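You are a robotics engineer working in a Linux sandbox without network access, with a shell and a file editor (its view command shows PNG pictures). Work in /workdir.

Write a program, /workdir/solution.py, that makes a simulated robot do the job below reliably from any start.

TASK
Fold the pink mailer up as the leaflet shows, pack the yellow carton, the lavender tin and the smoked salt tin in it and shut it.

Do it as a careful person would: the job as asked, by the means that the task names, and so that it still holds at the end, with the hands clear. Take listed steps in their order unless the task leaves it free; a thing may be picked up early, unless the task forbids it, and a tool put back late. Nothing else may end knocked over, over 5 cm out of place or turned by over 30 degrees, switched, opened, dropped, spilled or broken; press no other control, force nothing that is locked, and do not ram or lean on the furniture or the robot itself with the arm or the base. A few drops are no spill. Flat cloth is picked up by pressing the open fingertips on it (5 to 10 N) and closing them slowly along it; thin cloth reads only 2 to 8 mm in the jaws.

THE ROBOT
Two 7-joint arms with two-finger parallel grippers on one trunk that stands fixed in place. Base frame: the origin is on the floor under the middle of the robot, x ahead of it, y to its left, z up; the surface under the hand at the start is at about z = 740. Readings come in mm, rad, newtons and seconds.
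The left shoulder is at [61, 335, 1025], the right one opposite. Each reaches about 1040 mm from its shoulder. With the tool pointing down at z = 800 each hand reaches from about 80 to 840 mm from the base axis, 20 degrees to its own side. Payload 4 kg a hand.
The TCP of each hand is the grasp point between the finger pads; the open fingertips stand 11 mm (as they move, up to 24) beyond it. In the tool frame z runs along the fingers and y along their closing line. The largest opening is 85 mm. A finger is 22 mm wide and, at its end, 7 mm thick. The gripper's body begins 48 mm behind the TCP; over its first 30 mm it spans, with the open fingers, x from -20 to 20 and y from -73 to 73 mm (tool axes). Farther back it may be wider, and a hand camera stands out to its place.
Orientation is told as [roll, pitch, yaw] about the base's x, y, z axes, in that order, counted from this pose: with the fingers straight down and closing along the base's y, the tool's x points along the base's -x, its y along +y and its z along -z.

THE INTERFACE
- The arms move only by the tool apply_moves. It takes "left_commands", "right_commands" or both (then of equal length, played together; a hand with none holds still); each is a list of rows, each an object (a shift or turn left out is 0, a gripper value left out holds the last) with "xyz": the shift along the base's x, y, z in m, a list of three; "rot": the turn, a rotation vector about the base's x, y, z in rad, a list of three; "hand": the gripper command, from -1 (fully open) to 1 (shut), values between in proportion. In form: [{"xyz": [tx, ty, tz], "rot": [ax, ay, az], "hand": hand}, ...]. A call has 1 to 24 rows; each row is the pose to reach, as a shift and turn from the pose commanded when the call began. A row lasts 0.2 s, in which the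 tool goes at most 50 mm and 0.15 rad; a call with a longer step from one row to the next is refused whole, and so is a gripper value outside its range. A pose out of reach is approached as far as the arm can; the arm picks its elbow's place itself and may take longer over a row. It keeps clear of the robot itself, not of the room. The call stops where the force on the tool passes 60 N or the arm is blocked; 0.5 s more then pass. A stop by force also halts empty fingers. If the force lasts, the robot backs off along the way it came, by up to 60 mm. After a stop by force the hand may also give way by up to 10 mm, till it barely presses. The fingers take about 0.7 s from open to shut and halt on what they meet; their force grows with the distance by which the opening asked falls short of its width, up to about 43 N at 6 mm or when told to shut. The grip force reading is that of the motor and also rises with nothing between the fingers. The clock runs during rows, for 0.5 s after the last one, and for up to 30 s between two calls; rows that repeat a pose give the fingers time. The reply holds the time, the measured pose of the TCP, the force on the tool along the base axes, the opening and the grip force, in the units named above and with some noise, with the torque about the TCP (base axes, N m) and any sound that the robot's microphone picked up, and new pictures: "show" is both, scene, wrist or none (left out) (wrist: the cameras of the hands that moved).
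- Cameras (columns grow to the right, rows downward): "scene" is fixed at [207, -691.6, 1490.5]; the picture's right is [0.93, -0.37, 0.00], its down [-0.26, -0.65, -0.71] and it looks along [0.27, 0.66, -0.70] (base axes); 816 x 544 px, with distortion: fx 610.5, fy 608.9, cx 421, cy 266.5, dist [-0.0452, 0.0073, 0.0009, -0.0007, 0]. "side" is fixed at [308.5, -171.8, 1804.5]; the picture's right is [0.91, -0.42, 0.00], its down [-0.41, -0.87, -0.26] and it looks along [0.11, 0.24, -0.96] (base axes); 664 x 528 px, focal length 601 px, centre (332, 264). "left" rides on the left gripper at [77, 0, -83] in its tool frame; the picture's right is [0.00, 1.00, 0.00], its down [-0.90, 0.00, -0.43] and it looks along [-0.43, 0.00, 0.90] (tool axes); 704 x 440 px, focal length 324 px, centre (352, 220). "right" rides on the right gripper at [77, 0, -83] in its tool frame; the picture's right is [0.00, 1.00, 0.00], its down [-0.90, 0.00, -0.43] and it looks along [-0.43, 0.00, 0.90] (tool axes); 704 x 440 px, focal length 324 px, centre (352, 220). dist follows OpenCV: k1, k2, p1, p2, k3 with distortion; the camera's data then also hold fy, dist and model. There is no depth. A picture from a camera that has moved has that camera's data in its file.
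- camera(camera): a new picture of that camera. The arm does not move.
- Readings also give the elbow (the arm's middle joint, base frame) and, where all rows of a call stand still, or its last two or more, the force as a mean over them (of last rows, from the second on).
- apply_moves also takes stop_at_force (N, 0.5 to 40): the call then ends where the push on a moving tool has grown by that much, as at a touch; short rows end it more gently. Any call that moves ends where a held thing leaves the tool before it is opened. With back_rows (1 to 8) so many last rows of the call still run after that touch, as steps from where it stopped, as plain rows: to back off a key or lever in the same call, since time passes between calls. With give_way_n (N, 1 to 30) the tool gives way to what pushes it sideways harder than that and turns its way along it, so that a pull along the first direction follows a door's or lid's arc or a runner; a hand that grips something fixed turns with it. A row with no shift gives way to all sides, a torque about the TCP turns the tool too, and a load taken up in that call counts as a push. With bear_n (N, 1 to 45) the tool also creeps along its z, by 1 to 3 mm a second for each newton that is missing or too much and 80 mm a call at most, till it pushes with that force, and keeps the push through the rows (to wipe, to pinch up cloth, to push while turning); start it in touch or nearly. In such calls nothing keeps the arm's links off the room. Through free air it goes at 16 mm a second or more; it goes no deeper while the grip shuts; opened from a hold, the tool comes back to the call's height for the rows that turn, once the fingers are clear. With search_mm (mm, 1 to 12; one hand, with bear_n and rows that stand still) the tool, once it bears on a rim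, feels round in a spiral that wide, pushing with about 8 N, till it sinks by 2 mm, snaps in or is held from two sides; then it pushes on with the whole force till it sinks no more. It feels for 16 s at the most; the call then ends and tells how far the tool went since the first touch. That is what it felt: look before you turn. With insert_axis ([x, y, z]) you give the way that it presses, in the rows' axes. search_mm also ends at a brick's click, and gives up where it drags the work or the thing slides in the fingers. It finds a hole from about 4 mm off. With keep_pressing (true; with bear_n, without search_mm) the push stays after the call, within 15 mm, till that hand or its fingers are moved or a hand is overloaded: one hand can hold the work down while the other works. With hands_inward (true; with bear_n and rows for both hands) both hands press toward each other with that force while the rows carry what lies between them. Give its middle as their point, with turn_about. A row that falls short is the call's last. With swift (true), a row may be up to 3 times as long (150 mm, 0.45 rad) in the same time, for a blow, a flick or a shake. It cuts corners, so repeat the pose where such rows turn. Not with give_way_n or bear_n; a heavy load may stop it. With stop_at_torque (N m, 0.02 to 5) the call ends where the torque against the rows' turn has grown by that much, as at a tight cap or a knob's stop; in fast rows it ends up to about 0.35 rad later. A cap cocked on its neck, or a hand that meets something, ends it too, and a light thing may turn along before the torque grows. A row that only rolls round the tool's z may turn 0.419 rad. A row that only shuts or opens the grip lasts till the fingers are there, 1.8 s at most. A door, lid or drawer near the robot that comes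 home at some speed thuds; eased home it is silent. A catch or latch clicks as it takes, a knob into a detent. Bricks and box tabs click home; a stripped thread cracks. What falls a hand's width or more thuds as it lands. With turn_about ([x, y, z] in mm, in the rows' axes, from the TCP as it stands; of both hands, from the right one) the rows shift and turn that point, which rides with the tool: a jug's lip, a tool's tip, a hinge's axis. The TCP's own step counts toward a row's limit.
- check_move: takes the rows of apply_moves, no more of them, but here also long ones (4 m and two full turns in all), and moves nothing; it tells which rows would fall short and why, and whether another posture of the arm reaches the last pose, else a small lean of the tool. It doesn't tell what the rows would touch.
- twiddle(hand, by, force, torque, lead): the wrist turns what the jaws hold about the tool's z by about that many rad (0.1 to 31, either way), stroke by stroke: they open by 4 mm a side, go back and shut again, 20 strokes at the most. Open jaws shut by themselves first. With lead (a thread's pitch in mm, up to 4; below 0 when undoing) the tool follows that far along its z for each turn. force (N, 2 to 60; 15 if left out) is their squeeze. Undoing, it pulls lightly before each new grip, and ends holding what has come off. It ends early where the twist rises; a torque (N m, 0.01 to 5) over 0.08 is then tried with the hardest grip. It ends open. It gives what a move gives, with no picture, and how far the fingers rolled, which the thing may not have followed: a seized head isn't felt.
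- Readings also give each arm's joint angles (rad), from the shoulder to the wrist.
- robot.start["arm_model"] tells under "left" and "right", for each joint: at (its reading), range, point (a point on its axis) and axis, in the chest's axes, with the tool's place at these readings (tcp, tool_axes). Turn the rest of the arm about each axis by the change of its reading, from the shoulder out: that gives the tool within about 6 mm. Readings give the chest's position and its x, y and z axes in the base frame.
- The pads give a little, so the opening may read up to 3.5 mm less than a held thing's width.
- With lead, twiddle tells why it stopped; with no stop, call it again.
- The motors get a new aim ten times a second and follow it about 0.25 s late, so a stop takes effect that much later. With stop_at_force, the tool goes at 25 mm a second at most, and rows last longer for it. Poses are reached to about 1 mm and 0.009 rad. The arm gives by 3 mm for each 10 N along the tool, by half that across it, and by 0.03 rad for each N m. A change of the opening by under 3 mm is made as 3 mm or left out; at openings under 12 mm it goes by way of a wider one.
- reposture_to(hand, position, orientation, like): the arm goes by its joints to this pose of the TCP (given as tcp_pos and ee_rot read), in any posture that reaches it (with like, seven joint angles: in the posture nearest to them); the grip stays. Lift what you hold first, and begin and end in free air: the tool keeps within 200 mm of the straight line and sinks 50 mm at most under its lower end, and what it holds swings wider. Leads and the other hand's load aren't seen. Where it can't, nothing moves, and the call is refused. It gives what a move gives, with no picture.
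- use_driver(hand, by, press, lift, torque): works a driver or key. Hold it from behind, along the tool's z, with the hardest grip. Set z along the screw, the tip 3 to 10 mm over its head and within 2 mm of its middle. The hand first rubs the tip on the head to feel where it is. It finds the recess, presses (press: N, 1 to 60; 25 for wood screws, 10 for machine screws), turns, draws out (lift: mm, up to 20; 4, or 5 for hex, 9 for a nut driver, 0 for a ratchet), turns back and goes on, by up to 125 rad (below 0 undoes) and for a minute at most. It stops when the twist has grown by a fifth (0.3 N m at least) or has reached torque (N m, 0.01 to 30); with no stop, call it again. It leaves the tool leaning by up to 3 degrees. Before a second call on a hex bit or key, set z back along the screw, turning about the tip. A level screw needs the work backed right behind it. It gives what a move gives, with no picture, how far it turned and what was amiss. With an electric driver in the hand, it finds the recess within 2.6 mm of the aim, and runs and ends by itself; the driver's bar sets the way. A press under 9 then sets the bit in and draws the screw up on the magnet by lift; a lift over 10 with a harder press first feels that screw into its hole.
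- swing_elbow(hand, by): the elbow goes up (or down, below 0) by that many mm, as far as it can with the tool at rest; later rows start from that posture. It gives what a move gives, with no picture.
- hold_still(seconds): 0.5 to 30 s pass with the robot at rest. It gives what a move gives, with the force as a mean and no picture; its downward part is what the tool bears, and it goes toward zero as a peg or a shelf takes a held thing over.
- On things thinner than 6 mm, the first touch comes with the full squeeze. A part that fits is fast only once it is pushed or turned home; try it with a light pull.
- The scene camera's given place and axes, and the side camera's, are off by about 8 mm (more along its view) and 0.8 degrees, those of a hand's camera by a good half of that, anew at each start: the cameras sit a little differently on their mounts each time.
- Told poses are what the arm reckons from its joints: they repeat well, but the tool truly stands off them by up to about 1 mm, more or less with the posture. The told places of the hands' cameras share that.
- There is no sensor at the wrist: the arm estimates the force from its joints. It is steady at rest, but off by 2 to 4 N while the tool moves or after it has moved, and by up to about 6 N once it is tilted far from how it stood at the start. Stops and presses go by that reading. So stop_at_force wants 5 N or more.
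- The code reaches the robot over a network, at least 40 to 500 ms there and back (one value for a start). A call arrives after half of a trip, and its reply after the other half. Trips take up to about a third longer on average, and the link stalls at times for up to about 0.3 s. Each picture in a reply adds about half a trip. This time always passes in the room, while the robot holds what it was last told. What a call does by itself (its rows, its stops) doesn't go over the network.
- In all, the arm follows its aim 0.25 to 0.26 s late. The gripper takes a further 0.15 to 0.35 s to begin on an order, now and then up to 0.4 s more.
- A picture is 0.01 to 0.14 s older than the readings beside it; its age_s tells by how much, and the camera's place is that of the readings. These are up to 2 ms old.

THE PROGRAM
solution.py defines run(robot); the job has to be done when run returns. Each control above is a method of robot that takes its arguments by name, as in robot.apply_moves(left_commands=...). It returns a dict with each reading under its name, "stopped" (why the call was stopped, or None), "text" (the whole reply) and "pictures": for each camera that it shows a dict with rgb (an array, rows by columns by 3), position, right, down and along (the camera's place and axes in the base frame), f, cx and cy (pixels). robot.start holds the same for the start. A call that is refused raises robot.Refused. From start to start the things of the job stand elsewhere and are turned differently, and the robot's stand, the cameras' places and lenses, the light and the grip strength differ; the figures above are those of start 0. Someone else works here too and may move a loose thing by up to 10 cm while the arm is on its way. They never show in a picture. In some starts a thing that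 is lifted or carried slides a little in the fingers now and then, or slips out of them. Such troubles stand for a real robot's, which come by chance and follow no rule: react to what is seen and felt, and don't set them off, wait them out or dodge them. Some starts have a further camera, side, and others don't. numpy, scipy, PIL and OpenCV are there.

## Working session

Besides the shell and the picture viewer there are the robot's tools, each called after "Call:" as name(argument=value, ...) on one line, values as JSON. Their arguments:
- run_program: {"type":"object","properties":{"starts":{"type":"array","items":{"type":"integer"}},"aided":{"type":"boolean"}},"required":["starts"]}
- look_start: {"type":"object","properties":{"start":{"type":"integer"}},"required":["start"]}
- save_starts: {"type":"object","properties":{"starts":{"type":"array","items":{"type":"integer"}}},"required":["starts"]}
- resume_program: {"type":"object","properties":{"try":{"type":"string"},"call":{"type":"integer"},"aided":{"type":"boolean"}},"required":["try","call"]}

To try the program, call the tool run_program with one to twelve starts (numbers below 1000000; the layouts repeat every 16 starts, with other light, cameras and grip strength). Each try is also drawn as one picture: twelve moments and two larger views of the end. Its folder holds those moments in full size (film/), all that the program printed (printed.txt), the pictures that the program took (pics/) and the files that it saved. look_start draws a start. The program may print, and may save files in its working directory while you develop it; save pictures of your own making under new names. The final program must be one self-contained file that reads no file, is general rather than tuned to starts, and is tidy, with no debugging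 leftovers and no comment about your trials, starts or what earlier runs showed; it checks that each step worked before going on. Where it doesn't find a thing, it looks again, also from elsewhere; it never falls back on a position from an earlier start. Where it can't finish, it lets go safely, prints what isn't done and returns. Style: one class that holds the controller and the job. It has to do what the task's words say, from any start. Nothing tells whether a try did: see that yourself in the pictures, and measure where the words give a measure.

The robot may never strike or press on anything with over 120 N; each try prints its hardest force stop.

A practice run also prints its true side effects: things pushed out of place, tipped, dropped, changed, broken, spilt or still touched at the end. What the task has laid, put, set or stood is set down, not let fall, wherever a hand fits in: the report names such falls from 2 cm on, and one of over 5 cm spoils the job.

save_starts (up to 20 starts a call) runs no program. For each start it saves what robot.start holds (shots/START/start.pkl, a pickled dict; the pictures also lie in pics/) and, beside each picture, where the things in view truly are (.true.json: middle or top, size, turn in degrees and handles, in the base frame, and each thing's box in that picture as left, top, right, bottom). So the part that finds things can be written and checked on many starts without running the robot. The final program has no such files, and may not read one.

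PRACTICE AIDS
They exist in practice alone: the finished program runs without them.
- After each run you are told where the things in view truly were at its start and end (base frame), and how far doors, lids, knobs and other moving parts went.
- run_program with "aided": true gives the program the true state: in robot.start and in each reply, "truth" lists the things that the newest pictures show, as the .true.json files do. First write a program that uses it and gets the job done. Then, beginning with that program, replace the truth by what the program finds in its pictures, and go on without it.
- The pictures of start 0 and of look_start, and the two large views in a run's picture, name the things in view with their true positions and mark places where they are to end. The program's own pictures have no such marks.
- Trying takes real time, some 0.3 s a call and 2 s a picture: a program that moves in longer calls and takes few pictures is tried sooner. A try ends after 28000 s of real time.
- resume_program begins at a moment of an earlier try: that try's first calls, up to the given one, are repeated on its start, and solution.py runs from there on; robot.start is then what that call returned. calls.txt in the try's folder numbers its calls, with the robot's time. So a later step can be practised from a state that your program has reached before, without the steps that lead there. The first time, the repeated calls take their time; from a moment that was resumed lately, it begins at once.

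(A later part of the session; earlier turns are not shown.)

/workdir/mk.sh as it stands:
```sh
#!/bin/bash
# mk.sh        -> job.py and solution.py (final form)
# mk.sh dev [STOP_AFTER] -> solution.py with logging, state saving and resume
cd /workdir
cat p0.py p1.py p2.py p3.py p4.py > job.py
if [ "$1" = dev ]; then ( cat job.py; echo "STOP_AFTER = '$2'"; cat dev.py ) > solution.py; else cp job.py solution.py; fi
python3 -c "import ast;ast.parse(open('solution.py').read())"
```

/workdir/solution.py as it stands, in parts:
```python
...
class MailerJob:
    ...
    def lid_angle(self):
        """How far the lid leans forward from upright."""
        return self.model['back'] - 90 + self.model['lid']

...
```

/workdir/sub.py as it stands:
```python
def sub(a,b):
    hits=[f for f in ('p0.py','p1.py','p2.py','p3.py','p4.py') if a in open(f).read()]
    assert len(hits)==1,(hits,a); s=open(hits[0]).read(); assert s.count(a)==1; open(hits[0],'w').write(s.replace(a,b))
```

```bash
cd /workdir; python3 - <<'E'
from sub import sub
sub("""        self.loose.clear()
        self.model.update(front=90.0, back=90.0)
""","""        self.loose = {'lid'}
        self.model.update(front=90.0, back=90.0, lid=self.lid_angle())
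""")
E
./mk.sh; diff old/final_v9.py solution.py; grep -n -B14 -A8 "STOP.*60 N" runs/087_start183/log.txt | cut -c1-220; echo; grep -A18 "===== folding the right ears" runs/093_start223/log.txt | cut -c1-200; cat runs/089_start209/printed.txt
```

```text
1439,1440c1439,1440
<         self.loose.clear()
<         self.model.update(front=90.0, back=90.0)
---
>         self.loose = {'lid'}
>         self.model.update(front=90.0, back=90.0, lid=self.lid_angle())
61-[66 145s]   go L [-181.    2.    8.] F[-1.1 -0.6 32.8] o68.4 R [ 24.9 -83.9  36.5] F[ 1.6 -0.1 -1.1] o0.0
62-[67 146s] STOP stopped in row 2 (left hand): the held thing left the tool; the commanded pose is now the measured one
63-[68 147s]   go L [-185.6    0.2   65.6] F[ 0.9 -1.2 -5.5] o65.2 R [ 40.4 -95.3 110.8] F[ 0.7 -0.5  0.2] o0.0
64-[68 147s]   go L [-185.6    0.2   65.6] F[ 0.9 -1.2 -5.5] o65.2 R [ 40.4 -95.3 110.8] F[ 0.7 -0.5  0.2] o0.0
65-[69 149s]   go L [-149.8  -13.1  150. ] F[ 0.5  1.1 -1.4] o30.4 R [150.1 -17.6 151.3] F[ 0.1 -0.  -1.2] o30.1
66-[71 149s] LOOK lr sup 0.94 cpu 0.8 x=468 y=232 yaw=-87 front=93 back=100 lfe=-31 lbe=-46 rfe=-31 rbe=-45
67-[71 149s] DONE 59-71 149s front wall x1 sup 0.94 front=93(93) lfe=-31(-31) rfe=-31(-31)
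68-[71 149s] ===== folding the right ears
69-[72 155s]   go L [-17.6   0.8  27.9] F[-0.8 -0.6 -0.4] o57.2 R [150.1 -33.4 151.1] F[ 0.4  0.8 -1.8] o30.1
70-[73 158s]   go L [-17.4   1.6   5.5] F[-3.4 -3.2 28.6] o57.2 R [150.3 -33.9 151.3] F[ 0.4  0.5 -1.8] o30.1
71-[74 158s] LOOK r sup 0.96 cpu 0.0 x=468 y=233 yaw=-87 front=93 back=100 lfe=-31 lbe=-46 rfe=-31 rbe=-45
72-[75 161s]   go L [-17.3   1.2   5.6] F[-3.5 -3.2 27.6] o58.0 R [174.5 -60.5  99.9] F[ 0.   0.2 -0.7] o0.0
73-[77 168s]   go L [-17.2   1.4   5.6] F[-3.6 -2.9 27.7] o58.0 R [ 61.2 -33.4  12.6] F[0.5 1.3 0.1] o0.0
74-[78 171s]   go L [-17.2   1.4   5.6] F[-3.6 -2.9 27.6] o58.0 R [158.8  -0.6  24.9] F[-0.1  0.5  0. ] o0.0
75:[79 175s] STOP stopped in row 14 (left hand): the force on the tool passed its limit at 60 N (the readings are from after the
76-[79 175s]   go L [-17.8  -1.3   6.1] F[ 2.1 -0.4  2.9] o55.6 R [114.9  42.6  10.8] F[-1.  -0.2 -1.4] o0.0
77-[80 179s]   go L [-18.1 -21.6 244. ] F[-0.8  1.6 -1.8] o72.4 R [115.4  44.4  11.1] F[-0.5  1.1 -0.8] o0.0
78-[81 183s]   go L [-17.6 -21.1 243.9] F[-2.1  0.7 -2.8] o72.4 R [167.5  34.3 245.4] F[0.  0.7 0.9] o16.0
79-[82 187s]   go L [-150.7   -5.3  250.4] F[ 1.8  0.5 -3.3] o30.4 R [149.9 -23.3 250.5] F[ 0.6 -0.5 -1.6] o30.1
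80-[83 188s]   go L [-150.2   -5.8  150.4] F[ 1.  -1.1 -1.5] o30.4 R [150.  -23.9 150.3] F[-0.7  1.9  0.6] o30.1
81-[85 188s] LOOK lr sup 0.91 cpu 1.1 x=460 y=234 yaw=-91 front=84 back=92 lfe=-31 lbe=-46 rfe=88 rbe=17
82-[86 194s]   go L [-17.2   0.3  28.2] F[-1.   1.6 -0.5] o57.6 R [152.3  -4.4 150.2] F[-0.4  2.1  0.1] o30.1
83-[87 197s]   go L [-17.4   0.3   5.7] F[-1.6 -5.  28.7] o57.6 R [152.4  -4.9 150.6] F[-0.4  2.1  0.3] o30.1

[71 145s] ===== folding the right ears
[72 150s]   go L [-17.8  -0.1  27.9] F[-0.6  0.2  1.2] o56.6 R [150.6 -30.  150.2] F[-1.6 -1.5 -1.5] o30.0
[73 152s]   go L [-17.4   0.1   5.1] F[-2.2 -3.1 30.8] o59.7 R [150.9 -30.4 150.4] F[-0.3 -0.9 -1.7] o30.0
[74 152s] LOOK r sup 0.96 cpu 0.0 x=437 y=232 yaw=-88 front=93 back=100 lfe=-30 lbe=-46 rfe=-31 rbe=-45
[75 156s]   go L [-17.1  -0.9   5.1] F[-2.  -2.9 30.7] o59.7 R [175.4 -61.2 100.1] F[-1.9 -2.7 -1.5] o0.0
[77 163s]   go L [-17.1  -0.7   5.1] F[-2.  -2.7 30.6] o59.7 R [ 62.  -33.5  13.4] F[-1.2 -0.4 -0.1] o0.0
[78 166s]   go L [-17.1  -0.7   5.1] F[-2.  -2.6 30.6] o59.7 R [160.   -0.   25.1] F[-1.9 -3.2 -1.5] o0.0
[80 173s]   go L [-18.2  -1.9   4.7] F[-4.1 -4.8 29.9] o60.5 R [61.7 32.1 12.3] F[-1.  -4.6 -1.3] o0.0
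[81 176s]   go L [-18.3  -1.9   4.7] F[-4.  -4.6 30.4] o60.8 R [160.7  -0.1  24.1] F[-0.1 -3.8 -2. ] o0.0
[82 177s] STOP stopped in row 2 (left hand): the held thing left the tool; the commanded pose is now the measured one
[83 180s]   go L [-17.  -39.5 113.1] F[-1.8  1.3  0.4] o55.0 R [185.  -14.8 100.8] F[-0.8 -3.5 -1.7] o0.0
[83 180s]   go L [-17.  -39.5 113.1] F[-1.8  1.3  0.4] o55.0 R [185.  -14.8 100.8] F[-0.8 -3.5 -1.7] o0.0
[84 183s]   go L [-150.6   -9.7  150. ] F[-0.4  0.7 -0.6] o29.2 R [149.6 -20.3 151.2] F[-1.3 -2.5 -2.1] o30.8
[86 183s] LOOK lr sup 0.87 cpu 1.5 x=433 y=230 yaw=-90 front=83 back=84 lfe=-31 lbe=-46 rfe=87 rbe=95
[86 183s] DONE 71-86 183s right ears x1 sup 0.87 front=83(83) back=84(83) rfe=87(87) rbe=95(94)
[86 183s] ===== folding the left ears
[87 189s]   go L [-151.1  -12.1  150.1] F[-0.1  0.3 -0.7] o29.2 R [16.8  0.7 28.3] F[ 0.  -1.  -1.4] o56.9
[88 191s]   go L [-151.   -12.4  150.3] F[-0.1  0.1 -0.6] o29.2 R [15.9  0.5  5.1] F[ 4.  -4.  16.6] o58.5
[89 191s] LOOK l sup 0.92 cpu 0.1 x=432(434) y=230 yaw=-91 front=83 back=84 lfe=-31 lbe=-45 rfe=87 rbe=95
folding the right ears: stopped in row 14 (left hand): the force on the tool passed its limit at 60 N (the readings are from after the stop); the commanded pose is now the measured one
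The mailer is folded, packed and shut.
```

```bash
cd /workdir; cp solution.py old/final_v10.py; mkdir -p old/v10parts; cp p?.py old/v10parts/; md5sum solution.py
```

```text
b425db32538bdf6e39b3ccd7dc6f5d77  solution.py
```

Call:
run_program(starts=[240,241,242,243,244,245,246,247,248,249,250,251])

```text
start 240: the program ran to its end; ended at 563 s after 266 calls; force stops 0; side effects: none; picture: runs/095_start240/film.png
truly, at the start (base frame, mm): pink mailer middle [374.0, 140.0, 741.0], turned -60.0 degrees; yellow carton middle [477.0, -216.0, 755.0], turned 172.0 degrees; pink mailer inside top [377.0, 142.0, 743.0], turned -60.0 degrees; lavender tin middle [456.0, -375.0, 756.0], turned 172.0 degrees; smoked salt tin middle [467.0, -296.0, 756.0], turned 172.0 degrees; pink mailer right lid wing middle [569.0, 136.0, 741.0], turned to 0.0 degrees (shut 90.0, open 0.0); pink mailer right back ear middle [500.0, 86.0, 741.0], turned to 0.0 degrees (shut 90.0, open 0.0); pink mailer lid middle [519.0, 222.0, 741.0], turned to -0.0 degrees (shut 90.0, open 0.0); pink mailer back wall middle [447.0, 181.0, 741.0], turned to -0.0 degrees (shut 90.0, open 0.0); pink mailer right outer wall middle [432.0, 36.0, 741.0], turned to -0.0 degrees (shut 90.0, open 0.0); pink mailer right wall top middle [449.0, 7.0, 741.0], turned to 0.0 degrees (shut 90.0, open 0.0); pink mailer tuck flap middle [588.0, 261.0, 741.0], turned to -0.0 degrees (shut 90.0, open 0.0); pink mailer right inner wall middle [465.0, -22.0, 741.0], turned to 0.0 degrees (shut 90.0, open 0.0); pink mailer left lid wing middle [471.0, 309.0, 741.0], turned to 0.0 degrees (shut 90.0, open 0.0); pink mailer left back ear middle [392.0, 275.0, 741.0], turned to 0.0 degrees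 (shut 90.0, open 0.0); mailer leaflet middle [807.0, 179.0, 873.0], turned -78.0 degrees
truly, at the end (base frame, mm): pink mailer middle [423.0, 231.0, 741.0], turned -91.0 degrees; yellow carton middle [398.0, 231.0, 754.0], turned -92.0 degrees; pink mailer inside top [427.0, 231.0, 743.0], turned -91.0 degrees; lavender tin middle [445.0, 275.0, 755.0], turned 170.0 degrees; smoked salt tin middle [444.0, 211.0, 755.0], turned 170.0 degrees; pink mailer right wall top middle [421.0, 145.0, 802.0], turned to 90.6 degrees (shut 90.0, open 0.0); pink mailer left wall top middle [424.0, 316.0, 802.0], turned to 92.7 degrees (shut 90.0, open 0.0); pink mailer right outer wall middle [421.0, 142.0, 772.0], turned to 89.5 degrees (shut 90.0, open 0.0); pink mailer left outer wall middle [425.0, 319.0, 772.0], turned to 89.6 degrees (shut 90.0, open 0.0); pink mailer right lid wing middle [423.0, 153.0, 778.0], turned to 89.0 degrees (shut 90.0, open 0.0); pink mailer left lid wing middle [425.0, 308.0, 778.0], turned to 89.0 degrees (shut 90.0, open 0.0); pink mailer left front ear middle [394.0, 316.0, 771.0], turned to 89.5 degrees (shut 90.0, open 0.0); pink mailer right inner wall middle [422.0, 149.0, 772.0], turned to 88.7 degrees (shut 90.0, open 0.0); pink mailer right front ear middle [391.0, 146.0, 771.0], turned to 89.5 degrees (shut 90.0, open 0.0); pink mailer left inner wall middle [424.0, 312.0, 772.0], turned to 86.6 degrees (shut 90.0, open 0.0); pink mailer right back ear middle [451.0, 145.0, 770.0], turned to 89.5 degrees (shut 90.0, open 0.0)
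truly, parts that move: pink mailer right lid wing turns from 90 (shut) to 0 (open) degrees: 0 at the start, 0 to 163.6 on the way, 89 at the end; pink mailer right back ear turns from 90 (shut) to 0 (open) degrees: 0 at the start, -78.8 to 172 on the way, 89.5 at the end; pink mailer lid turns from 90 (shut) to 0 (open) degrees: -0 at the start, -2.4 to 91.3 on the way, 91.3 at the end; pink mailer back wall turns from 90 (shut) to 0 (open) degrees: -0 at the start, -0.1 to 163.6 on the way, 91.2 at the end; pink mailer right outer wall turns from 90 (shut) to 0 (open) degrees: -0 at the start, -0 to 90.5 on the way, 89.5 at the end; pink mailer right wall top turns from 90 (shut) to 0 (open) degrees: 0 at the start, -0.7 to 98.3 on the way, 90.6 at the end; pink mailer tuck flap turns from 90 (shut) to 0 (open) degrees: -0 at the start, -0 to 125.4 on the way, 88.3 at the end; pink mailer right inner wall turns from 90 (shut) to 0 (open) degrees: 0 at the start, 0 to 109.9 on the way, 88.7 at the end
The mailer is folded, packed and shut.

start 241: the program ran to its end; ended at 542 s after 266 calls; force stops 0; side effects: none; picture: runs/095_start241/film.png
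truly, at the start (base frame, mm): pink mailer middle [446.0, 102.0, 741.0], turned -86.0 degrees; yellow carton middle [746.0, -187.0, 755.0], turned 111.0 degrees; pink mailer inside top [450.0, 102.0, 743.0], turned -86.0 degrees; lavender tin middle [596.0, -244.0, 756.0], turned 111.0 degrees; smoked salt tin middle [671.0, -215.0, 756.0], turned 111.0 degrees; pink mailer back wall middle [531.0, 108.0, 741.0], turned to -0.0 degrees (shut 90.0, open 0.0); pink mailer front wall middle [362.0, 95.0, 741.0], turned to 0.0 degrees (shut 90.0, open 0.0); pink mailer right outer wall middle [455.0, -17.0, 741.0], turned to -0.0 degrees (shut 90.0, open 0.0); pink mailer right back ear middle [537.0, 0.0, 741.0], turned to 0.0 degrees (shut 90.0, open 0.0); pink mailer left outer wall middle [437.0, 220.0, 741.0], turned to -0.0 degrees (shut 90.0, open 0.0); pink mailer right front ear middle [372.0, -13.0, 741.0], turned to -0.0 degrees (shut 90.0, open 0.0); pink mailer left back ear middle [521.0, 216.0, 741.0], turned to 0.0 degrees (shut 90.0, open 0.0); pink mailer right wall top middle [458.0, -51.0, 741.0], turned to 0.0 degrees (shut 90.0, open 0.0); pink mailer left front ear middle [355.0, 204.0, 741.0], turned to -0.0 degrees (shut 90.0, open 0.0); pink mailer left wall top middle [435.0, 254.0, 741.0], turned to 0.0 degrees (shut 90.0, open 0.0); pink mailer lid middle [613.0, 114.0, 741.0], turned to -0.0 degrees (shut 90.0, open 0.0)
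truly, at the end (base frame, mm): pink mailer middle [428.0, 231.0, 741.0], turned -90.0 degrees; yellow carton middle [403.0, 230.0, 754.0], turned -91.0 degrees; pink mailer inside top [432.0, 231.0, 743.0], turned -90.0 degrees; lavender tin middle [449.0, 276.0, 755.0], turned 111.0 degrees; smoked salt tin middle [450.0, 211.0, 755.0], turned 111.0 degrees; pink mailer left wall top middle [428.0, 316.0, 802.0], turned to 92.9 degrees (shut 90.0, open 0.0); pink mailer right wall top middle [427.0, 146.0, 803.0], turned to 90.2 degrees (shut 90.0, open 0.0); pink mailer left outer wall middle [428.0, 320.0, 772.0], turned to 89.6 degrees (shut 90.0, open 0.0); pink mailer left lid wing middle [429.0, 309.0, 778.0], turned to 89.1 degrees (shut 90.0, open 0.0); pink mailer right outer wall middle [427.0, 143.0, 772.0], turned to 89.5 degrees (shut 90.0, open 0.0); pink mailer right lid wing middle [428.0, 154.0, 778.0], turned to 89.0 degrees (shut 90.0, open 0.0); pink mailer left inner wall middle [428.0, 313.0, 772.0], turned to 86.4 degrees (shut 90.0, open 0.0); pink mailer right front ear middle [396.0, 146.0, 771.0], turned to 89.5 degrees (shut 90.0, open 0.0); pink mailer right inner wall middle [427.0, 150.0, 773.0], turned to 89.1 degrees (shut 90.0, open 0.0); pink mailer left back ear middle [458.0, 316.0, 770.0], turned to 89.5 degrees (shut 90.0, open 0.0); pink mailer right back ear middle [457.0, 146.0, 770.0], turned to 89.5 degrees (shut 90.0, open 0.0)
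truly, parts that move: pink mailer back wall turns from 90 (shut) to 0 (open) degrees: -0 at the start, -0.1 to 163.7 on the way, 91.2 at the end; pink mailer front wall turns from 90 (shut) to 0 (open) degrees: 0 at the start, 0 to 160.6 on the way, 89.2 at the end; pink mailer right outer wall turns from 90 (shut) to 0 (open) degrees: -0 at the start, -0 to 90.5 on the way, 89.5 at the end; pink mailer right back ear turns from 90 (shut) to 0 (open) degrees: 0 at the start, -78.8 to 162.6 on the way, 89.5 at the end; pink mailer left outer wall turns from 90 (shut) to 0 (open) degrees: -0 at the start, -0 to 90.4 on the way, 89.6 at the end; pink mailer right front ear turns from 90 (shut) to 0 (open) degrees: -0 at the start, -71.3 to 155.5 on the way, 89.5 at the end; pink mailer left back ear turns from 90 (shut) to 0 (open) degrees: 0 at the start, -78.8 to 158.3 on the way, 89.5 at the end; pink mailer right wall top turns from 90 (shut) to 0 (open) degrees: 0 at the start, -0.6 to 98.1 on the way, 90.2 at the end
The mailer is folded, packed and shut.

start 242: the program ran to its end; ended at 570 s after 266 calls; force stops 0; side effects: none; picture: runs/095_start242/film.png
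truly, at the start (base frame, mm): pink mailer middle [370.0, 316.0, 741.0], turned -135.0 degrees; yellow carton middle [416.0, -217.0, 755.0], turned 20.0 degrees; pink mailer inside top [373.0, 314.0, 743.0], turned -135.0 degrees; lavender tin middle [362.0, -66.0, 756.0], turned 20.0 degrees; smoked salt tin middle [389.0, -142.0, 756.0], turned 20.0 degrees; mailer leaflet middle [717.0, 320.0, 873.0], turned -80.0 degrees; pink mailer left back ear middle [506.0, 335.0, 741.0], turned to 0.0 degrees (shut 90.0, open 0.0); pink mailer left lid wing middle [559.0, 268.0, 741.0], turned to 0.0 degrees (shut 90.0, open 0.0); pink mailer left outer wall middle [455.0, 401.0, 741.0], turned to -0.0 degrees (shut 90.0, open 0.0); pink mailer left wall top middle [479.0, 425.0, 741.0], turned to 0.0 degrees (shut 90.0, open 0.0); pink mailer back wall middle [430.0, 257.0, 741.0], turned to -0.0 degrees (shut 90.0, open 0.0); pink mailer lid middle [489.0, 198.0, 741.0], turned to -0.0 degrees (shut 90.0, open 0.0); pink mailer left inner wall middle [502.0, 448.0, 741.0], turned to 0.0 degrees (shut 90.0, open 0.0); orange prep tray middle [390.0, -143.0, 745.0], turned 20.0 degrees; pink mailer tuck flap middle [545.0, 142.0, 741.0], turned to -0.0 degrees (shut 90.0, open 0.0); pink mailer right lid wing middle [419.0, 128.0, 741.0], turned to 0.0 degrees (shut 90.0, open 0.0)
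truly, at the end (base frame, mm): pink mailer middle [426.0, 230.0, 741.0], turned -90.0 degrees; yellow carton middle [400.0, 230.0, 754.0], turned 89.0 degrees; pink mailer inside top [430.0, 230.0, 743.0], turned -90.0 degrees; lavender tin middle [447.0, 276.0, 755.0], turned 19.0 degrees; smoked salt tin middle [448.0, 210.0, 755.0], turned 20.0 degrees; pink mailer left wall top middle [426.0, 316.0, 802.0], turned to 92.9 degrees (shut 90.0, open 0.0); pink mailer right wall top middle [425.0, 145.0, 803.0], turned to 90.1 degrees (shut 90.0, open 0.0); pink mailer left outer wall middle [426.0, 319.0, 772.0], turned to 89.6 degrees (shut 90.0, open 0.0); pink mailer left lid wing middle [427.0, 308.0, 778.0], turned to 89.2 degrees (shut 90.0, open 0.0); pink mailer right outer wall middle [425.0, 142.0, 772.0], turned to 89.5 degrees (shut 90.0, open 0.0); pink mailer right lid wing middle [426.0, 153.0, 778.0], turned to 89.0 degrees (shut 90.0, open 0.0); pink mailer left front ear middle [396.0, 316.0, 771.0], turned to 89.5 degrees (shut 90.0, open 0.0); pink mailer left inner wall middle [426.0, 312.0, 772.0], turned to 86.4 degrees (shut 90.0, open 0.0); pink mailer right front ear middle [395.0, 146.0, 771.0], turned to 89.5 degrees (shut 90.0, open 0.0); pink mailer right inner wall middle [425.0, 149.0, 773.0], turned to 89.2 degrees (shut 90.0, open 0.0); pink mailer left back ear middle [456.0, 315.0, 770.0], turned to 89.5 degrees (shut 90.0, open 0.0)
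truly, parts that move: pink mailer left back ear turns from 90 (shut) to 0 (open) degrees: 0 at the start, -78.8 to 157.5 on the way, 89.5 at the end; pink mailer left lid wing turns from 90 (shut) to 0 (open) degrees: 0 at the start, 0 to 164.9 on the way, 89.2 at the end; pink mailer left outer wall turns from 90 (shut) to 0 (open) degrees: -0 at the start, -0 to 90.4 on the way, 89.6 at the end; pink mailer left wall top turns from 90 (shut) to 0 (open) degrees: 0 at the start, -0.7 to 99.2 on the way, 92.9 at the end; pink mailer back wall turns from 90 (shut) to 0 (open) degrees: -0 at the start, -0.1 to 163.9 on the way, 91.1 at the end; pink mailer lid turns from 90 (shut) to 0 (open) degrees: -0 at the start, -2.2 to 91.5 on the way, 91.4 at the end; pink mailer left inner wall turns from 90 (shut) to 0 (open) degrees: 0 at the start, 0 to 109.4 on the way, 86.4 at the end; pink mailer tuck flap turns from 90 (shut) to 0 (open) degrees: -0 at the start, -0 to 124.1 on the way, 88.1 at the end
The mailer is folded, packed and shut.

start 243: the program ran to its end; ended at 510 s after 267 calls; force stops 0; side effects: none; picture: runs/095_start243/film.png
truly, at the start (base frame, mm): pink mailer middle [416.0, 162.0, 741.0], turned -83.0 degrees; yellow carton middle [493.0, -188.0, 755.0], turned 102.0 degrees; pink mailer inside top [420.0, 163.0, 743.0], turned -83.0 degrees; lavender tin middle [337.0, -221.0, 756.0], turned 102.0 degrees; smoked salt tin middle [415.0, -205.0, 756.0], turned 102.0 degrees; orange prep tray middle [417.0, -204.0, 745.0], turned 102.0 degrees; pink mailer back wall middle [500.0, 173.0, 741.0], turned to -0.0 degrees (shut 90.0, open 0.0); pink mailer right outer wall middle [431.0, 44.0, 741.0], turned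 to -0.0 degrees (shut 90.0, open 0.0); pink mailer right back ear middle [512.0, 65.0, 741.0], turned to 0.0 degrees (shut 90.0, open 0.0); pink mailer front wall middle [333.0, 152.0, 741.0], turned to 0.0 degrees (shut 90.0, open 0.0); pink mailer right wall top middle [436.0, 11.0, 741.0], turned to 0.0 degrees (shut 90.0, open 0.0); pink mailer right front ear middle [348.0, 44.0, 741.0], turned to -0.0 degrees (shut 90.0, open 0.0); pink mailer left outer wall middle [401.0, 280.0, 741.0], turned to -0.0 degrees (shut 90.0, open 0.0); pink mailer lid middle [583.0, 183.0, 741.0], turned to -0.0 degrees (shut 90.0, open 0.0); pink mailer left back ear middle [485.0, 281.0, 741.0], turned to 0.0 degrees (shut 90.0, open 0.0); pink mailer right inner wall middle [440.0, -22.0, 741.0], turned to 0.0 degrees (shut 90.0, open 0.0)
truly, at the end (base frame, mm): pink mailer middle [425.0, 235.0, 741.0], turned -90.0 degrees; yellow carton middle [401.0, 236.0, 754.0], turned 89.0 degrees; pink mailer inside top [429.0, 235.0, 743.0], turned -90.0 degrees; lavender tin middle [447.0, 281.0, 755.0], turned 152.0 degrees; smoked salt tin middle [446.0, 216.0, 755.0], turned 111.0 degrees; pink mailer right wall top middle [425.0, 149.0, 803.0], turned to 90.2 degrees (shut 90.0, open 0.0); pink mailer left wall top middle [425.0, 320.0, 802.0], turned to 93.6 degrees (shut 90.0, open 0.0); pink mailer right outer wall middle [425.0, 146.0, 772.0], turned to 89.5 degrees (shut 90.0, open 0.0); pink mailer left outer wall middle [425.0, 323.0, 772.0], turned to 89.6 degrees (shut 90.0, open 0.0); pink mailer right lid wing middle [426.0, 157.0, 778.0], turned to 89.0 degrees (shut 90.0, open 0.0); pink mailer left lid wing middle [426.0, 312.0, 778.0], turned to 90.2 degrees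 (shut 90.0, open 0.0); pink mailer left front ear middle [395.0, 320.0, 771.0], turned to 89.5 degrees (shut 90.0, open 0.0); pink mailer right inner wall middle [425.0, 153.0, 773.0], turned to 89.1 degrees (shut 90.0, open 0.0); pink mailer left inner wall middle [425.0, 316.0, 772.0], turned to 85.7 degrees (shut 90.0, open 0.0); pink mailer right back ear middle [454.0, 149.0, 770.0], turned to 89.5 degrees (shut 90.0, open 0.0); pink mailer left back ear middle [455.0, 320.0, 770.0], turned to 89.5 degrees (shut 90.0, open 0.0)
truly, parts that move: pink mailer back wall turns from 90 (shut) to 0 (open) degrees: -0 at the start, -0.1 to 163.6 on the way, 91.2 at the end; pink mailer right outer wall turns from 90 (shut) to 0 (open) degrees: -0 at the start, -0.3 to 90.5 on the way, 89.5 at the end; pink mailer right back ear turns from 90 (shut) to 0 (open) degrees: 0 at the start, -78.8 to 171 on the way, 89.5 at the end; pink mailer front wall turns from 90 (shut) to 0 (open) degrees: 0 at the start, 0 to 159.8 on the way, 89.2 at the end; pink mailer right wall top turns from 90 (shut) to 0 (open) degrees: 0 at the start, -0.6 to 98.6 on the way, 90.2 at the end; pink mailer right front ear turns from 90 (shut) to 0 (open) degrees: -0 at the start, -68.7 to 157.2 on the way, 89.5 at the end; pink mailer left outer wall turns from 90 (shut) to 0 (open) degrees: -0 at the start, -0 to 90.4 on the way, 89.6 at the end; pink mailer lid turns from 90 (shut) to 0 (open) degrees: -0 at the start, -2.5 to 91.4 on the way, 91.4 at the end
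The mailer is folded, packed and shut.

start 244: the program ran to its end; ended at 565 s after 269 calls; force stops 0; side effects: none; picture: runs/095_start244/film.png
truly, at the start (base frame, mm): pink mailer middle [403.0, 202.0, 741.0], turned -20.0 degrees; yellow carton middle [501.0, -36.0, 755.0], turned -104.0 degrees; pink mailer inside top [404.0, 205.0, 743.0], turned -20.0 degrees; lavender tin middle [657.0, -74.0, 756.0], turned -104.0 degrees; smoked salt tin middle [579.0, -55.0, 756.0], turned -104.0 degrees; orange prep tray middle [577.0, -55.0, 745.0], turned -104.0 degrees; napkin middle [576.0, -334.0, 757.0], its own corners [[554.0, -335.0, 740.0], [509.0, -407.0, 741.0], [603.0, -336.0, 741.0], [611.0, -210.0, 743.0]], 23% lying open; pink mailer lid middle [461.0, 359.0, 741.0], turned to -0.0 degrees (shut 90.0, open 0.0); pink mailer right lid wing middle [554.0, 325.0, 741.0], turned to 0.0 degrees (shut 90.0, open 0.0); pink mailer tuck flap middle [488.0, 433.0, 741.0], turned to -0.0 degrees (shut 90.0, open 0.0); pink mailer back wall middle [432.0, 281.0, 741.0], turned to -0.0 degrees (shut 90.0, open 0.0); pink mailer right back ear middle [533.0, 242.0, 741.0], turned to 0.0 degrees (shut 90.0, open 0.0); mailer leaflet middle [755.0, 308.0, 873.0], turned -99.0 degrees; pink mailer left lid wing middle [368.0, 393.0, 741.0], turned to 0.0 degrees (shut 90.0, open 0.0); pink mailer right front ear middle [476.0, 86.0, 741.0], turned to -0.0 degrees (shut 90.0, open 0.0); pink mailer left back ear middle [329.0, 317.0, 741.0], turned to 0.0 degrees (shut 90.0, open 0.0)
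truly, at the end (base frame, mm): pink mailer middle [424.0, 228.0, 741.0], turned -89.0 degrees; yellow carton middle [399.0, 227.0, 754.0], turned -89.0 degrees; pink mailer inside top [428.0, 228.0, 743.0], turned -89.0 degrees; lavender tin middle [443.0, 273.0, 755.0], turned -99.0 degrees; smoked salt tin middle [446.0, 208.0, 755.0], turned -103.0 degrees; pink mailer left wall top middle [423.0, 313.0, 802.0], turned to 93.0 degrees (shut 90.0, open 0.0); pink mailer right wall top middle [425.0, 143.0, 803.0], turned to 89.9 degrees (shut 90.0, open 0.0); pink mailer left outer wall middle [423.0, 317.0, 772.0], turned to 89.6 degrees (shut 90.0, open 0.0); pink mailer left lid wing middle [424.0, 305.0, 778.0], turned to 89.8 degrees (shut 90.0, open 0.0); pink mailer right outer wall middle [425.0, 140.0, 772.0], turned to 89.5 degrees (shut 90.0, open 0.0); pink mailer right lid wing middle [426.0, 151.0, 778.0], turned to 90.1 degrees (shut 90.0, open 0.0); pink mailer left front ear middle [392.0, 313.0, 771.0], turned to 89.5 degrees (shut 90.0, open 0.0); pink mailer right front ear middle [395.0, 143.0, 771.0], turned to 89.5 degrees (shut 90.0, open 0.0); pink mailer left inner wall middle [423.0, 310.0, 772.0], turned to 86.3 degrees (shut 90.0, open 0.0); pink mailer right inner wall middle [425.0, 147.0, 773.0], turned to 89.5 degrees (shut 90.0, open 0.0); pink mailer left back ear middle [452.0, 314.0, 770.0], turned to 89.5 degrees (shut 90.0, open 0.0)
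truly, parts that move: pink mailer lid turns from 90 (shut) to 0 (open) degrees: -0 at the start, -2.2 to 91.4 on the way, 91.3 at the end; pink mailer right lid wing turns from 90 (shut) to 0 (open) degrees: 0 at the start, -0.6 to 164.9 on the way, 90.1 at the end; pink mailer tuck flap turns from 90 (shut) to 0 (open) degrees: -0 at the start, -0 to 124.4 on the way, 88.2 at the end; pink mailer back wall turns from 90 (shut) to 0 (open) degrees: -0 at the start, -0.1 to 163.8 on the way, 91.2 at the end; pink mailer right back ear turns from 90 (shut) to 0 (open) degrees: 0 at the start, -78.8 to 171.7 on the way, 89.5 at the end; pink mailer left lid wing turns from 90 (shut) to 0 (open) degrees: 0 at the start, 0 to 165 on the way, 89.8 at the end; pink mailer right front ear turns from 90 (shut) to 0 (open) degrees: -0 at the start, -62.2 to 156.7 on the way, 89.5 at the end; pink mailer left back ear turns from 90 (shut) to 0 (open) degrees: 0 at the start, -78.8 to 157.8 on the way, 89.5 at the end
The mailer is folded, packed and shut.

start 245: the program ran to its end; ended at 604 s after 265 calls; force stops 0; side effects: none; picture: runs/095_start245/film.png
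truly, at the start (base frame, mm): pink mailer middle [449.0, 220.0, 741.0], turned -41.0 degrees; yellow carton middle [498.0, -324.0, 755.0], turned 8.0 degrees; pink mailer inside top [452.0, 223.0, 743.0], turned -41.0 degrees; lavender tin middle [477.0, -166.0, 756.0], turned 8.0 degrees; smoked salt tin middle [488.0, -245.0, 756.0], turned 8.0 degrees; pink mailer right outer wall middle [539.0, 141.0, 741.0], turned to -0.0 degrees (shut 90.0, open 0.0); pink mailer right wall top middle [564.0, 118.0, 741.0], turned to 0.0 degrees (shut 90.0, open 0.0); pink mailer right back ear middle [586.0, 210.0, 741.0], turned to 0.0 degrees (shut 90.0, open 0.0); pink mailer right front ear middle [476.0, 85.0, 741.0], turned to -0.0 degrees (shut 90.0, open 0.0); pink mailer right inner wall middle [589.0, 96.0, 741.0], turned to 0.0 degrees (shut 90.0, open 0.0); pink mailer back wall middle [505.0, 283.0, 741.0], turned to -0.0 degrees (shut 90.0, open 0.0); pink mailer front wall middle [394.0, 157.0, 741.0], turned to 0.0 degrees (shut 90.0, open 0.0); orange prep tray middle [488.0, -247.0, 745.0], turned 8.0 degrees; mailer leaflet middle [770.0, 214.0, 873.0], turned -106.0 degrees; pink mailer right lid wing middle [635.0, 280.0, 741.0], turned to 0.0 degrees (shut 90.0, open 0.0); pink mailer lid middle [560.0, 345.0, 741.0], turned to -0.0 degrees (shut 90.0, open 0.0)
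truly, at the end (base frame, mm): pink mailer middle [424.0, 229.0, 741.0], turned -90.0 degrees; yellow carton middle [397.0, 229.0, 754.0], turned 89.0 degrees; pink mailer inside top [428.0, 229.0, 743.0], turned -90.0 degrees; lavender tin middle [445.0, 273.0, 755.0], turned 8.0 degrees; smoked salt tin middle [445.0, 210.0, 755.0], turned 7.0 degrees; pink mailer left wall top middle [424.0, 314.0, 802.0], turned to 92.8 degrees (shut 90.0, open 0.0); pink mailer right wall top middle [424.0, 144.0, 803.0], turned to 90.3 degrees (shut 90.0, open 0.0); pink mailer left outer wall middle [424.0, 318.0, 772.0], turned to 89.6 degrees (shut 90.0, open 0.0); pink mailer right outer wall middle [424.0, 141.0, 772.0], turned to 89.5 degrees (shut 90.0, open 0.0); pink mailer left lid wing middle [425.0, 307.0, 778.0], turned to 89.1 degrees (shut 90.0, open 0.0); pink mailer right lid wing middle [425.0, 152.0, 778.0], turned to 89.0 degrees (shut 90.0, open 0.0); pink mailer left front ear middle [393.0, 314.0, 771.0], turned to 89.5 degrees (shut 90.0, open 0.0); pink mailer right front ear middle [393.0, 144.0, 771.0], turned to 89.5 degrees (shut 90.0, open 0.0); pink mailer right inner wall middle [424.0, 148.0, 773.0], turned to 89.0 degrees (shut 90.0, open 0.0); pink mailer left inner wall middle [424.0, 311.0, 772.0], turned to 86.5 degrees (shut 90.0, open 0.0); pink mailer left back ear middle [453.0, 314.0, 770.0], turned to 89.5 degrees (shut 90.0, open 0.0)
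truly, parts that move: pink mailer right outer wall turns from 90 (shut) to 0 (open) degrees: -0 at the start, -0 to 90.5 on the way, 89.5 at the end; pink mailer right wall top turns from 90 (shut) to 0 (open) degrees: 0 at the start, -0.6 to 98.9 on the way, 90.3 at the end; pink mailer right back ear turns from 90 (shut) to 0 (open) degrees: 0 at the start, -78.8 to 172 on the way, 89.5 at the end; pink mailer right front ear turns from 90 (shut) to 0 (open) degrees: -0 at the start, -61.4 to 158.8 on the way, 89.5 at the end; pink mailer right inner wall turns from 90 (shut) to 0 (open) degrees: 0 at the start, 0 to 109.8 on the way, 89 at the end; pink mailer back wall turns from 90 (shut) to 0 (open) degrees: -0 at the start, -0 to 163.7 on the way, 91.2 at the end; pink mailer front wall turns from 90 (shut) to 0 (open) degrees: 0 at the start, 0 to 157.7 on the way, 89.2 at the end; pink mailer right lid wing turns from 90 (shut) to 0 (open) degrees: 0 at the start, -0.4 to 163.6 on the way, 89 at the end
The mailer is folded, packed and shut.

start 246: the program ran to its end; ended at 562 s after 268 calls; force stops 0; side effects: none; picture: runs/095_start246/film.png
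truly, at the start (base frame, mm): pink mailer middle [464.0, 230.0, 741.0], turned -73.0 degrees; yellow carton middle [673.0, 49.0, 755.0], turned -174.0 degrees; pink mailer inside top [468.0, 231.0, 743.0], turned -73.0 degrees; lavender tin middle [690.0, -110.0, 756.0], turned -174.0 degrees; smoked salt tin middle [682.0, -30.0, 756.0], turned -174.0 degrees; pink mailer left back ear middle [512.0, 358.0, 741.0], turned to 0.0 degrees (shut 90.0, open 0.0); pink mailer left outer wall middle [429.0, 344.0, 741.0], turned to -0.0 degrees (shut 90.0, open 0.0); pink mailer left wall top middle [420.0, 376.0, 741.0], turned to 0.0 degrees (shut 90.0, open 0.0); pink mailer left lid wing middle [596.0, 373.0, 741.0], turned to 0.0 degrees (shut 90.0, open 0.0); pink mailer left inner wall middle [410.0, 408.0, 741.0], turned to 0.0 degrees (shut 90.0, open 0.0); pink mailer back wall middle [545.0, 254.0, 741.0], turned to -0.0 degrees (shut 90.0, open 0.0); pink mailer lid middle [624.0, 278.0, 741.0], turned to -0.0 degrees (shut 90.0, open 0.0); pink mailer left front ear middle [353.0, 310.0, 741.0], turned to -0.0 degrees (shut 90.0, open 0.0); pink mailer front wall middle [383.0, 205.0, 741.0], turned to 0.0 degrees (shut 90.0, open 0.0); pink mailer tuck flap middle [700.0, 301.0, 741.0], turned to -0.0 degrees (shut 90.0, open 0.0); pink mailer right back ear middle [575.0, 150.0, 741.0], turned to 0.0 degrees (shut 90.0, open 0.0)
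truly, at the end (base frame, mm): pink mailer middle [425.0, 258.0, 741.0], turned -90.0 degrees; yellow carton middle [399.0, 259.0, 754.0], turned -90.0 degrees; pink mailer inside top [429.0, 258.0, 743.0], turned -90.0 degrees; lavender tin middle [445.0, 302.0, 755.0], turned -172.0 degrees; smoked salt tin middle [445.0, 238.0, 755.0], turned -175.0 degrees; pink mailer left wall top middle [425.0, 343.0, 802.0], turned to 92.7 degrees (shut 90.0, open 0.0); pink mailer right wall top middle [424.0, 173.0, 802.0], turned to 90.6 degrees (shut 90.0, open 0.0); pink mailer left outer wall middle [425.0, 346.0, 772.0], turned to 89.6 degrees (shut 90.0, open 0.0); pink mailer left lid wing middle [426.0, 335.0, 778.0], turned to 89.0 degrees (shut 90.0, open 0.0); pink mailer right outer wall middle [424.0, 169.0, 772.0], turned to 89.5 degrees (shut 90.0, open 0.0); pink mailer right lid wing middle [425.0, 181.0, 778.0], turned to 89.0 degrees (shut 90.0, open 0.0); pink mailer left front ear middle [394.0, 343.0, 771.0], turned to 89.5 degrees (shut 90.0, open 0.0); pink mailer left inner wall middle [425.0, 339.0, 772.0], turned to 86.6 degrees (shut 90.0, open 0.0); pink mailer right front ear middle [394.0, 173.0, 771.0], turned to 89.5 degrees (shut 90.0, open 0.0); pink mailer right inner wall middle [424.0, 177.0, 772.0], turned to 88.7 degrees (shut 90.0, open 0.0); pink mailer left back ear middle [455.0, 343.0, 770.0], turned to 89.5 degrees (shut 90.0, open 0.0)
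truly, parts that move: pink mailer left back ear turns from 90 (shut) to 0 (open) degrees: 0 at the start, -78.8 to 157.1 on the way, 89.5 at the end; pink mailer left outer wall turns from 90 (shut) to 0 (open) degrees: -0 at the start, -0 to 90.4 on the way, 89.6 at the end; pink mailer left wall top turns from 90 (shut) to 0 (open) degrees: 0 at the start, -0.6 to 98.4 on the way, 92.7 at the end; pink mailer left lid wing turns from 90 (shut) to 0 (open) degrees: 0 at the start, 0 to 163.8 on the way, 89 at the end; pink mailer left inner wall turns from 90 (shut) to 0 (open) degrees: 0 at the start, 0 to 109.7 on the way, 86.6 at the end; pink mailer back wall turns from 90 (shut) to 0 (open) degrees: -0 at the start, -0.1 to 163.7 on the way, 91.2 at the end; pink mailer lid turns from 90 (shut) to 0 (open) degrees: -0 at the start, -1.8 to 91.3 on the way, 91.3 at the end; pink mailer left front ear turns from 90 (shut) to 0 (open) degrees: -0 at the start, -67.1 to 161 on the way, 89.5 at the end
The mailer is folded, packed and shut.

start 247: the program ran to its end; ended at 501 s after 265 calls; force stops 0; side effects: none; picture: runs/095_start247/film.png
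truly, at the start (base frame, mm): pink mailer middle [497.0, 163.0, 741.0], turned -91.0 degrees; yellow carton middle [622.0, -260.0, 755.0], turned -68.0 degrees; pink mailer inside top [501.0, 163.0, 743.0], turned -91.0 degrees; lavender tin middle [771.0, -200.0, 756.0], turned -68.0 degrees; smoked salt tin middle [697.0, -230.0, 756.0], turned -68.0 degrees; pink mailer left outer wall middle [500.0, 282.0, 741.0], turned to -0.0 degrees (shut 90.0, open 0.0); pink mailer back wall middle [582.0, 161.0, 741.0], turned to -0.0 degrees (shut 90.0, open 0.0); pink mailer front wall middle [413.0, 165.0, 741.0], turned to 0.0 degrees (shut 90.0, open 0.0); pink mailer left back ear middle [583.0, 270.0, 741.0], turned to 0.0 degrees (shut 90.0, open 0.0); pink mailer left front ear middle [416.0, 274.0, 741.0], turned to -0.0 degrees (shut 90.0, open 0.0); pink mailer left wall top middle [501.0, 316.0, 741.0], turned to 0.0 degrees (shut 90.0, open 0.0); pink mailer left inner wall middle [501.0, 349.0, 741.0], turned to 0.0 degrees (shut 90.0, open 0.0); pink mailer right outer wall middle [495.0, 44.0, 741.0], turned to -0.0 degrees (shut 90.0, open 0.0); pink mailer right inner wall middle [493.0, -23.0, 741.0], turned to 0.0 degrees (shut 90.0, open 0.0); pink mailer right back ear middle [578.0, 53.0, 741.0], turned to 0.0 degrees (shut 90.0, open 0.0); pink mailer lid middle [665.0, 160.0, 741.0], turned to -0.0 degrees (shut 90.0, open 0.0)
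truly, at the end (base frame, mm): pink mailer middle [455.0, 233.0, 741.0], turned -91.0 degrees; yellow carton middle [430.0, 236.0, 754.0], turned 88.0 degrees; pink mailer inside top [459.0, 233.0, 743.0], turned -91.0 degrees; lavender tin middle [478.0, 280.0, 755.0], turned -65.0 degrees; smoked salt tin middle [478.0, 215.0, 755.0], turned -70.0 degrees; pink mailer right wall top middle [453.0, 148.0, 803.0], turned to 90.1 degrees (shut 90.0, open 0.0); pink mailer left wall top middle [457.0, 318.0, 802.0], turned to 92.7 degrees (shut 90.0, open 0.0); pink mailer right outer wall middle [453.0, 145.0, 772.0], turned to 89.5 degrees (shut 90.0, open 0.0); pink mailer right lid wing middle [454.0, 156.0, 778.0], turned to 89.7 degrees (shut 90.0, open 0.0); pink mailer left outer wall middle [457.0, 322.0, 772.0], turned to 89.6 degrees (shut 90.0, open 0.0); pink mailer left lid wing middle [458.0, 310.0, 778.0], turned to 89.0 degrees (shut 90.0, open 0.0); pink mailer left front ear middle [426.0, 319.0, 771.0], turned to 89.5 degrees (shut 90.0, open 0.0); pink mailer right inner wall middle [453.0, 152.0, 773.0], turned to 89.3 degrees (shut 90.0, open 0.0); pink mailer right front ear middle [423.0, 149.0, 771.0], turned to 89.5 degrees (shut 90.0, open 0.0); pink mailer left inner wall middle [457.0, 314.0, 772.0], turned to 86.6 degrees (shut 90.0, open 0.0); pink mailer right back ear middle [483.0, 147.0, 770.0], turned to 89.5 degrees (shut 90.0, open 0.0)
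truly, parts that move: pink mailer left outer wall turns from 90 (shut) to 0 (open) degrees: -0 at the start, -0 to 90.4 on the way, 89.6 at the end; pink mailer back wall turns from 90 (shut) to 0 (open) degrees: -0 at the start, -0.1 to 163.6 on the way, 91.2 at the end; pink mailer front wall turns from 90 (shut) to 0 (open) degrees: 0 at the start, 0 to 159.1 on the way, 89.2 at the end; pink mailer left back ear turns from 90 (shut) to 0 (open) degrees: 0 at the start, -78.8 to 158.8 on the way, 89.5 at the end; pink mailer left front ear turns from 90 (shut) to 0 (open) degrees: -0 at the start, -65.8 to 156.4 on the way, 89.5 at the end; pink mailer left wall top turns from 90 (shut) to 0 (open) degrees: 0 at the start, -0.6 to 99 on the way, 92.7 at the end; pink mailer left inner wall turns from 90 (shut) to 0 (open) degrees: 0 at the start, 0 to 109.1 on the way, 86.6 at the end; pink mailer right outer wall turns from 90 (shut) to 0 (open) degrees: -0 at the start, -0 to 90.5 on the way, 89.5 at the end
The mailer is folded, packed and shut.

start 248: the program ran to its end; ended at 627 s after 266 calls; force stops 0; side effects: none; picture: runs/095_start248/film.png
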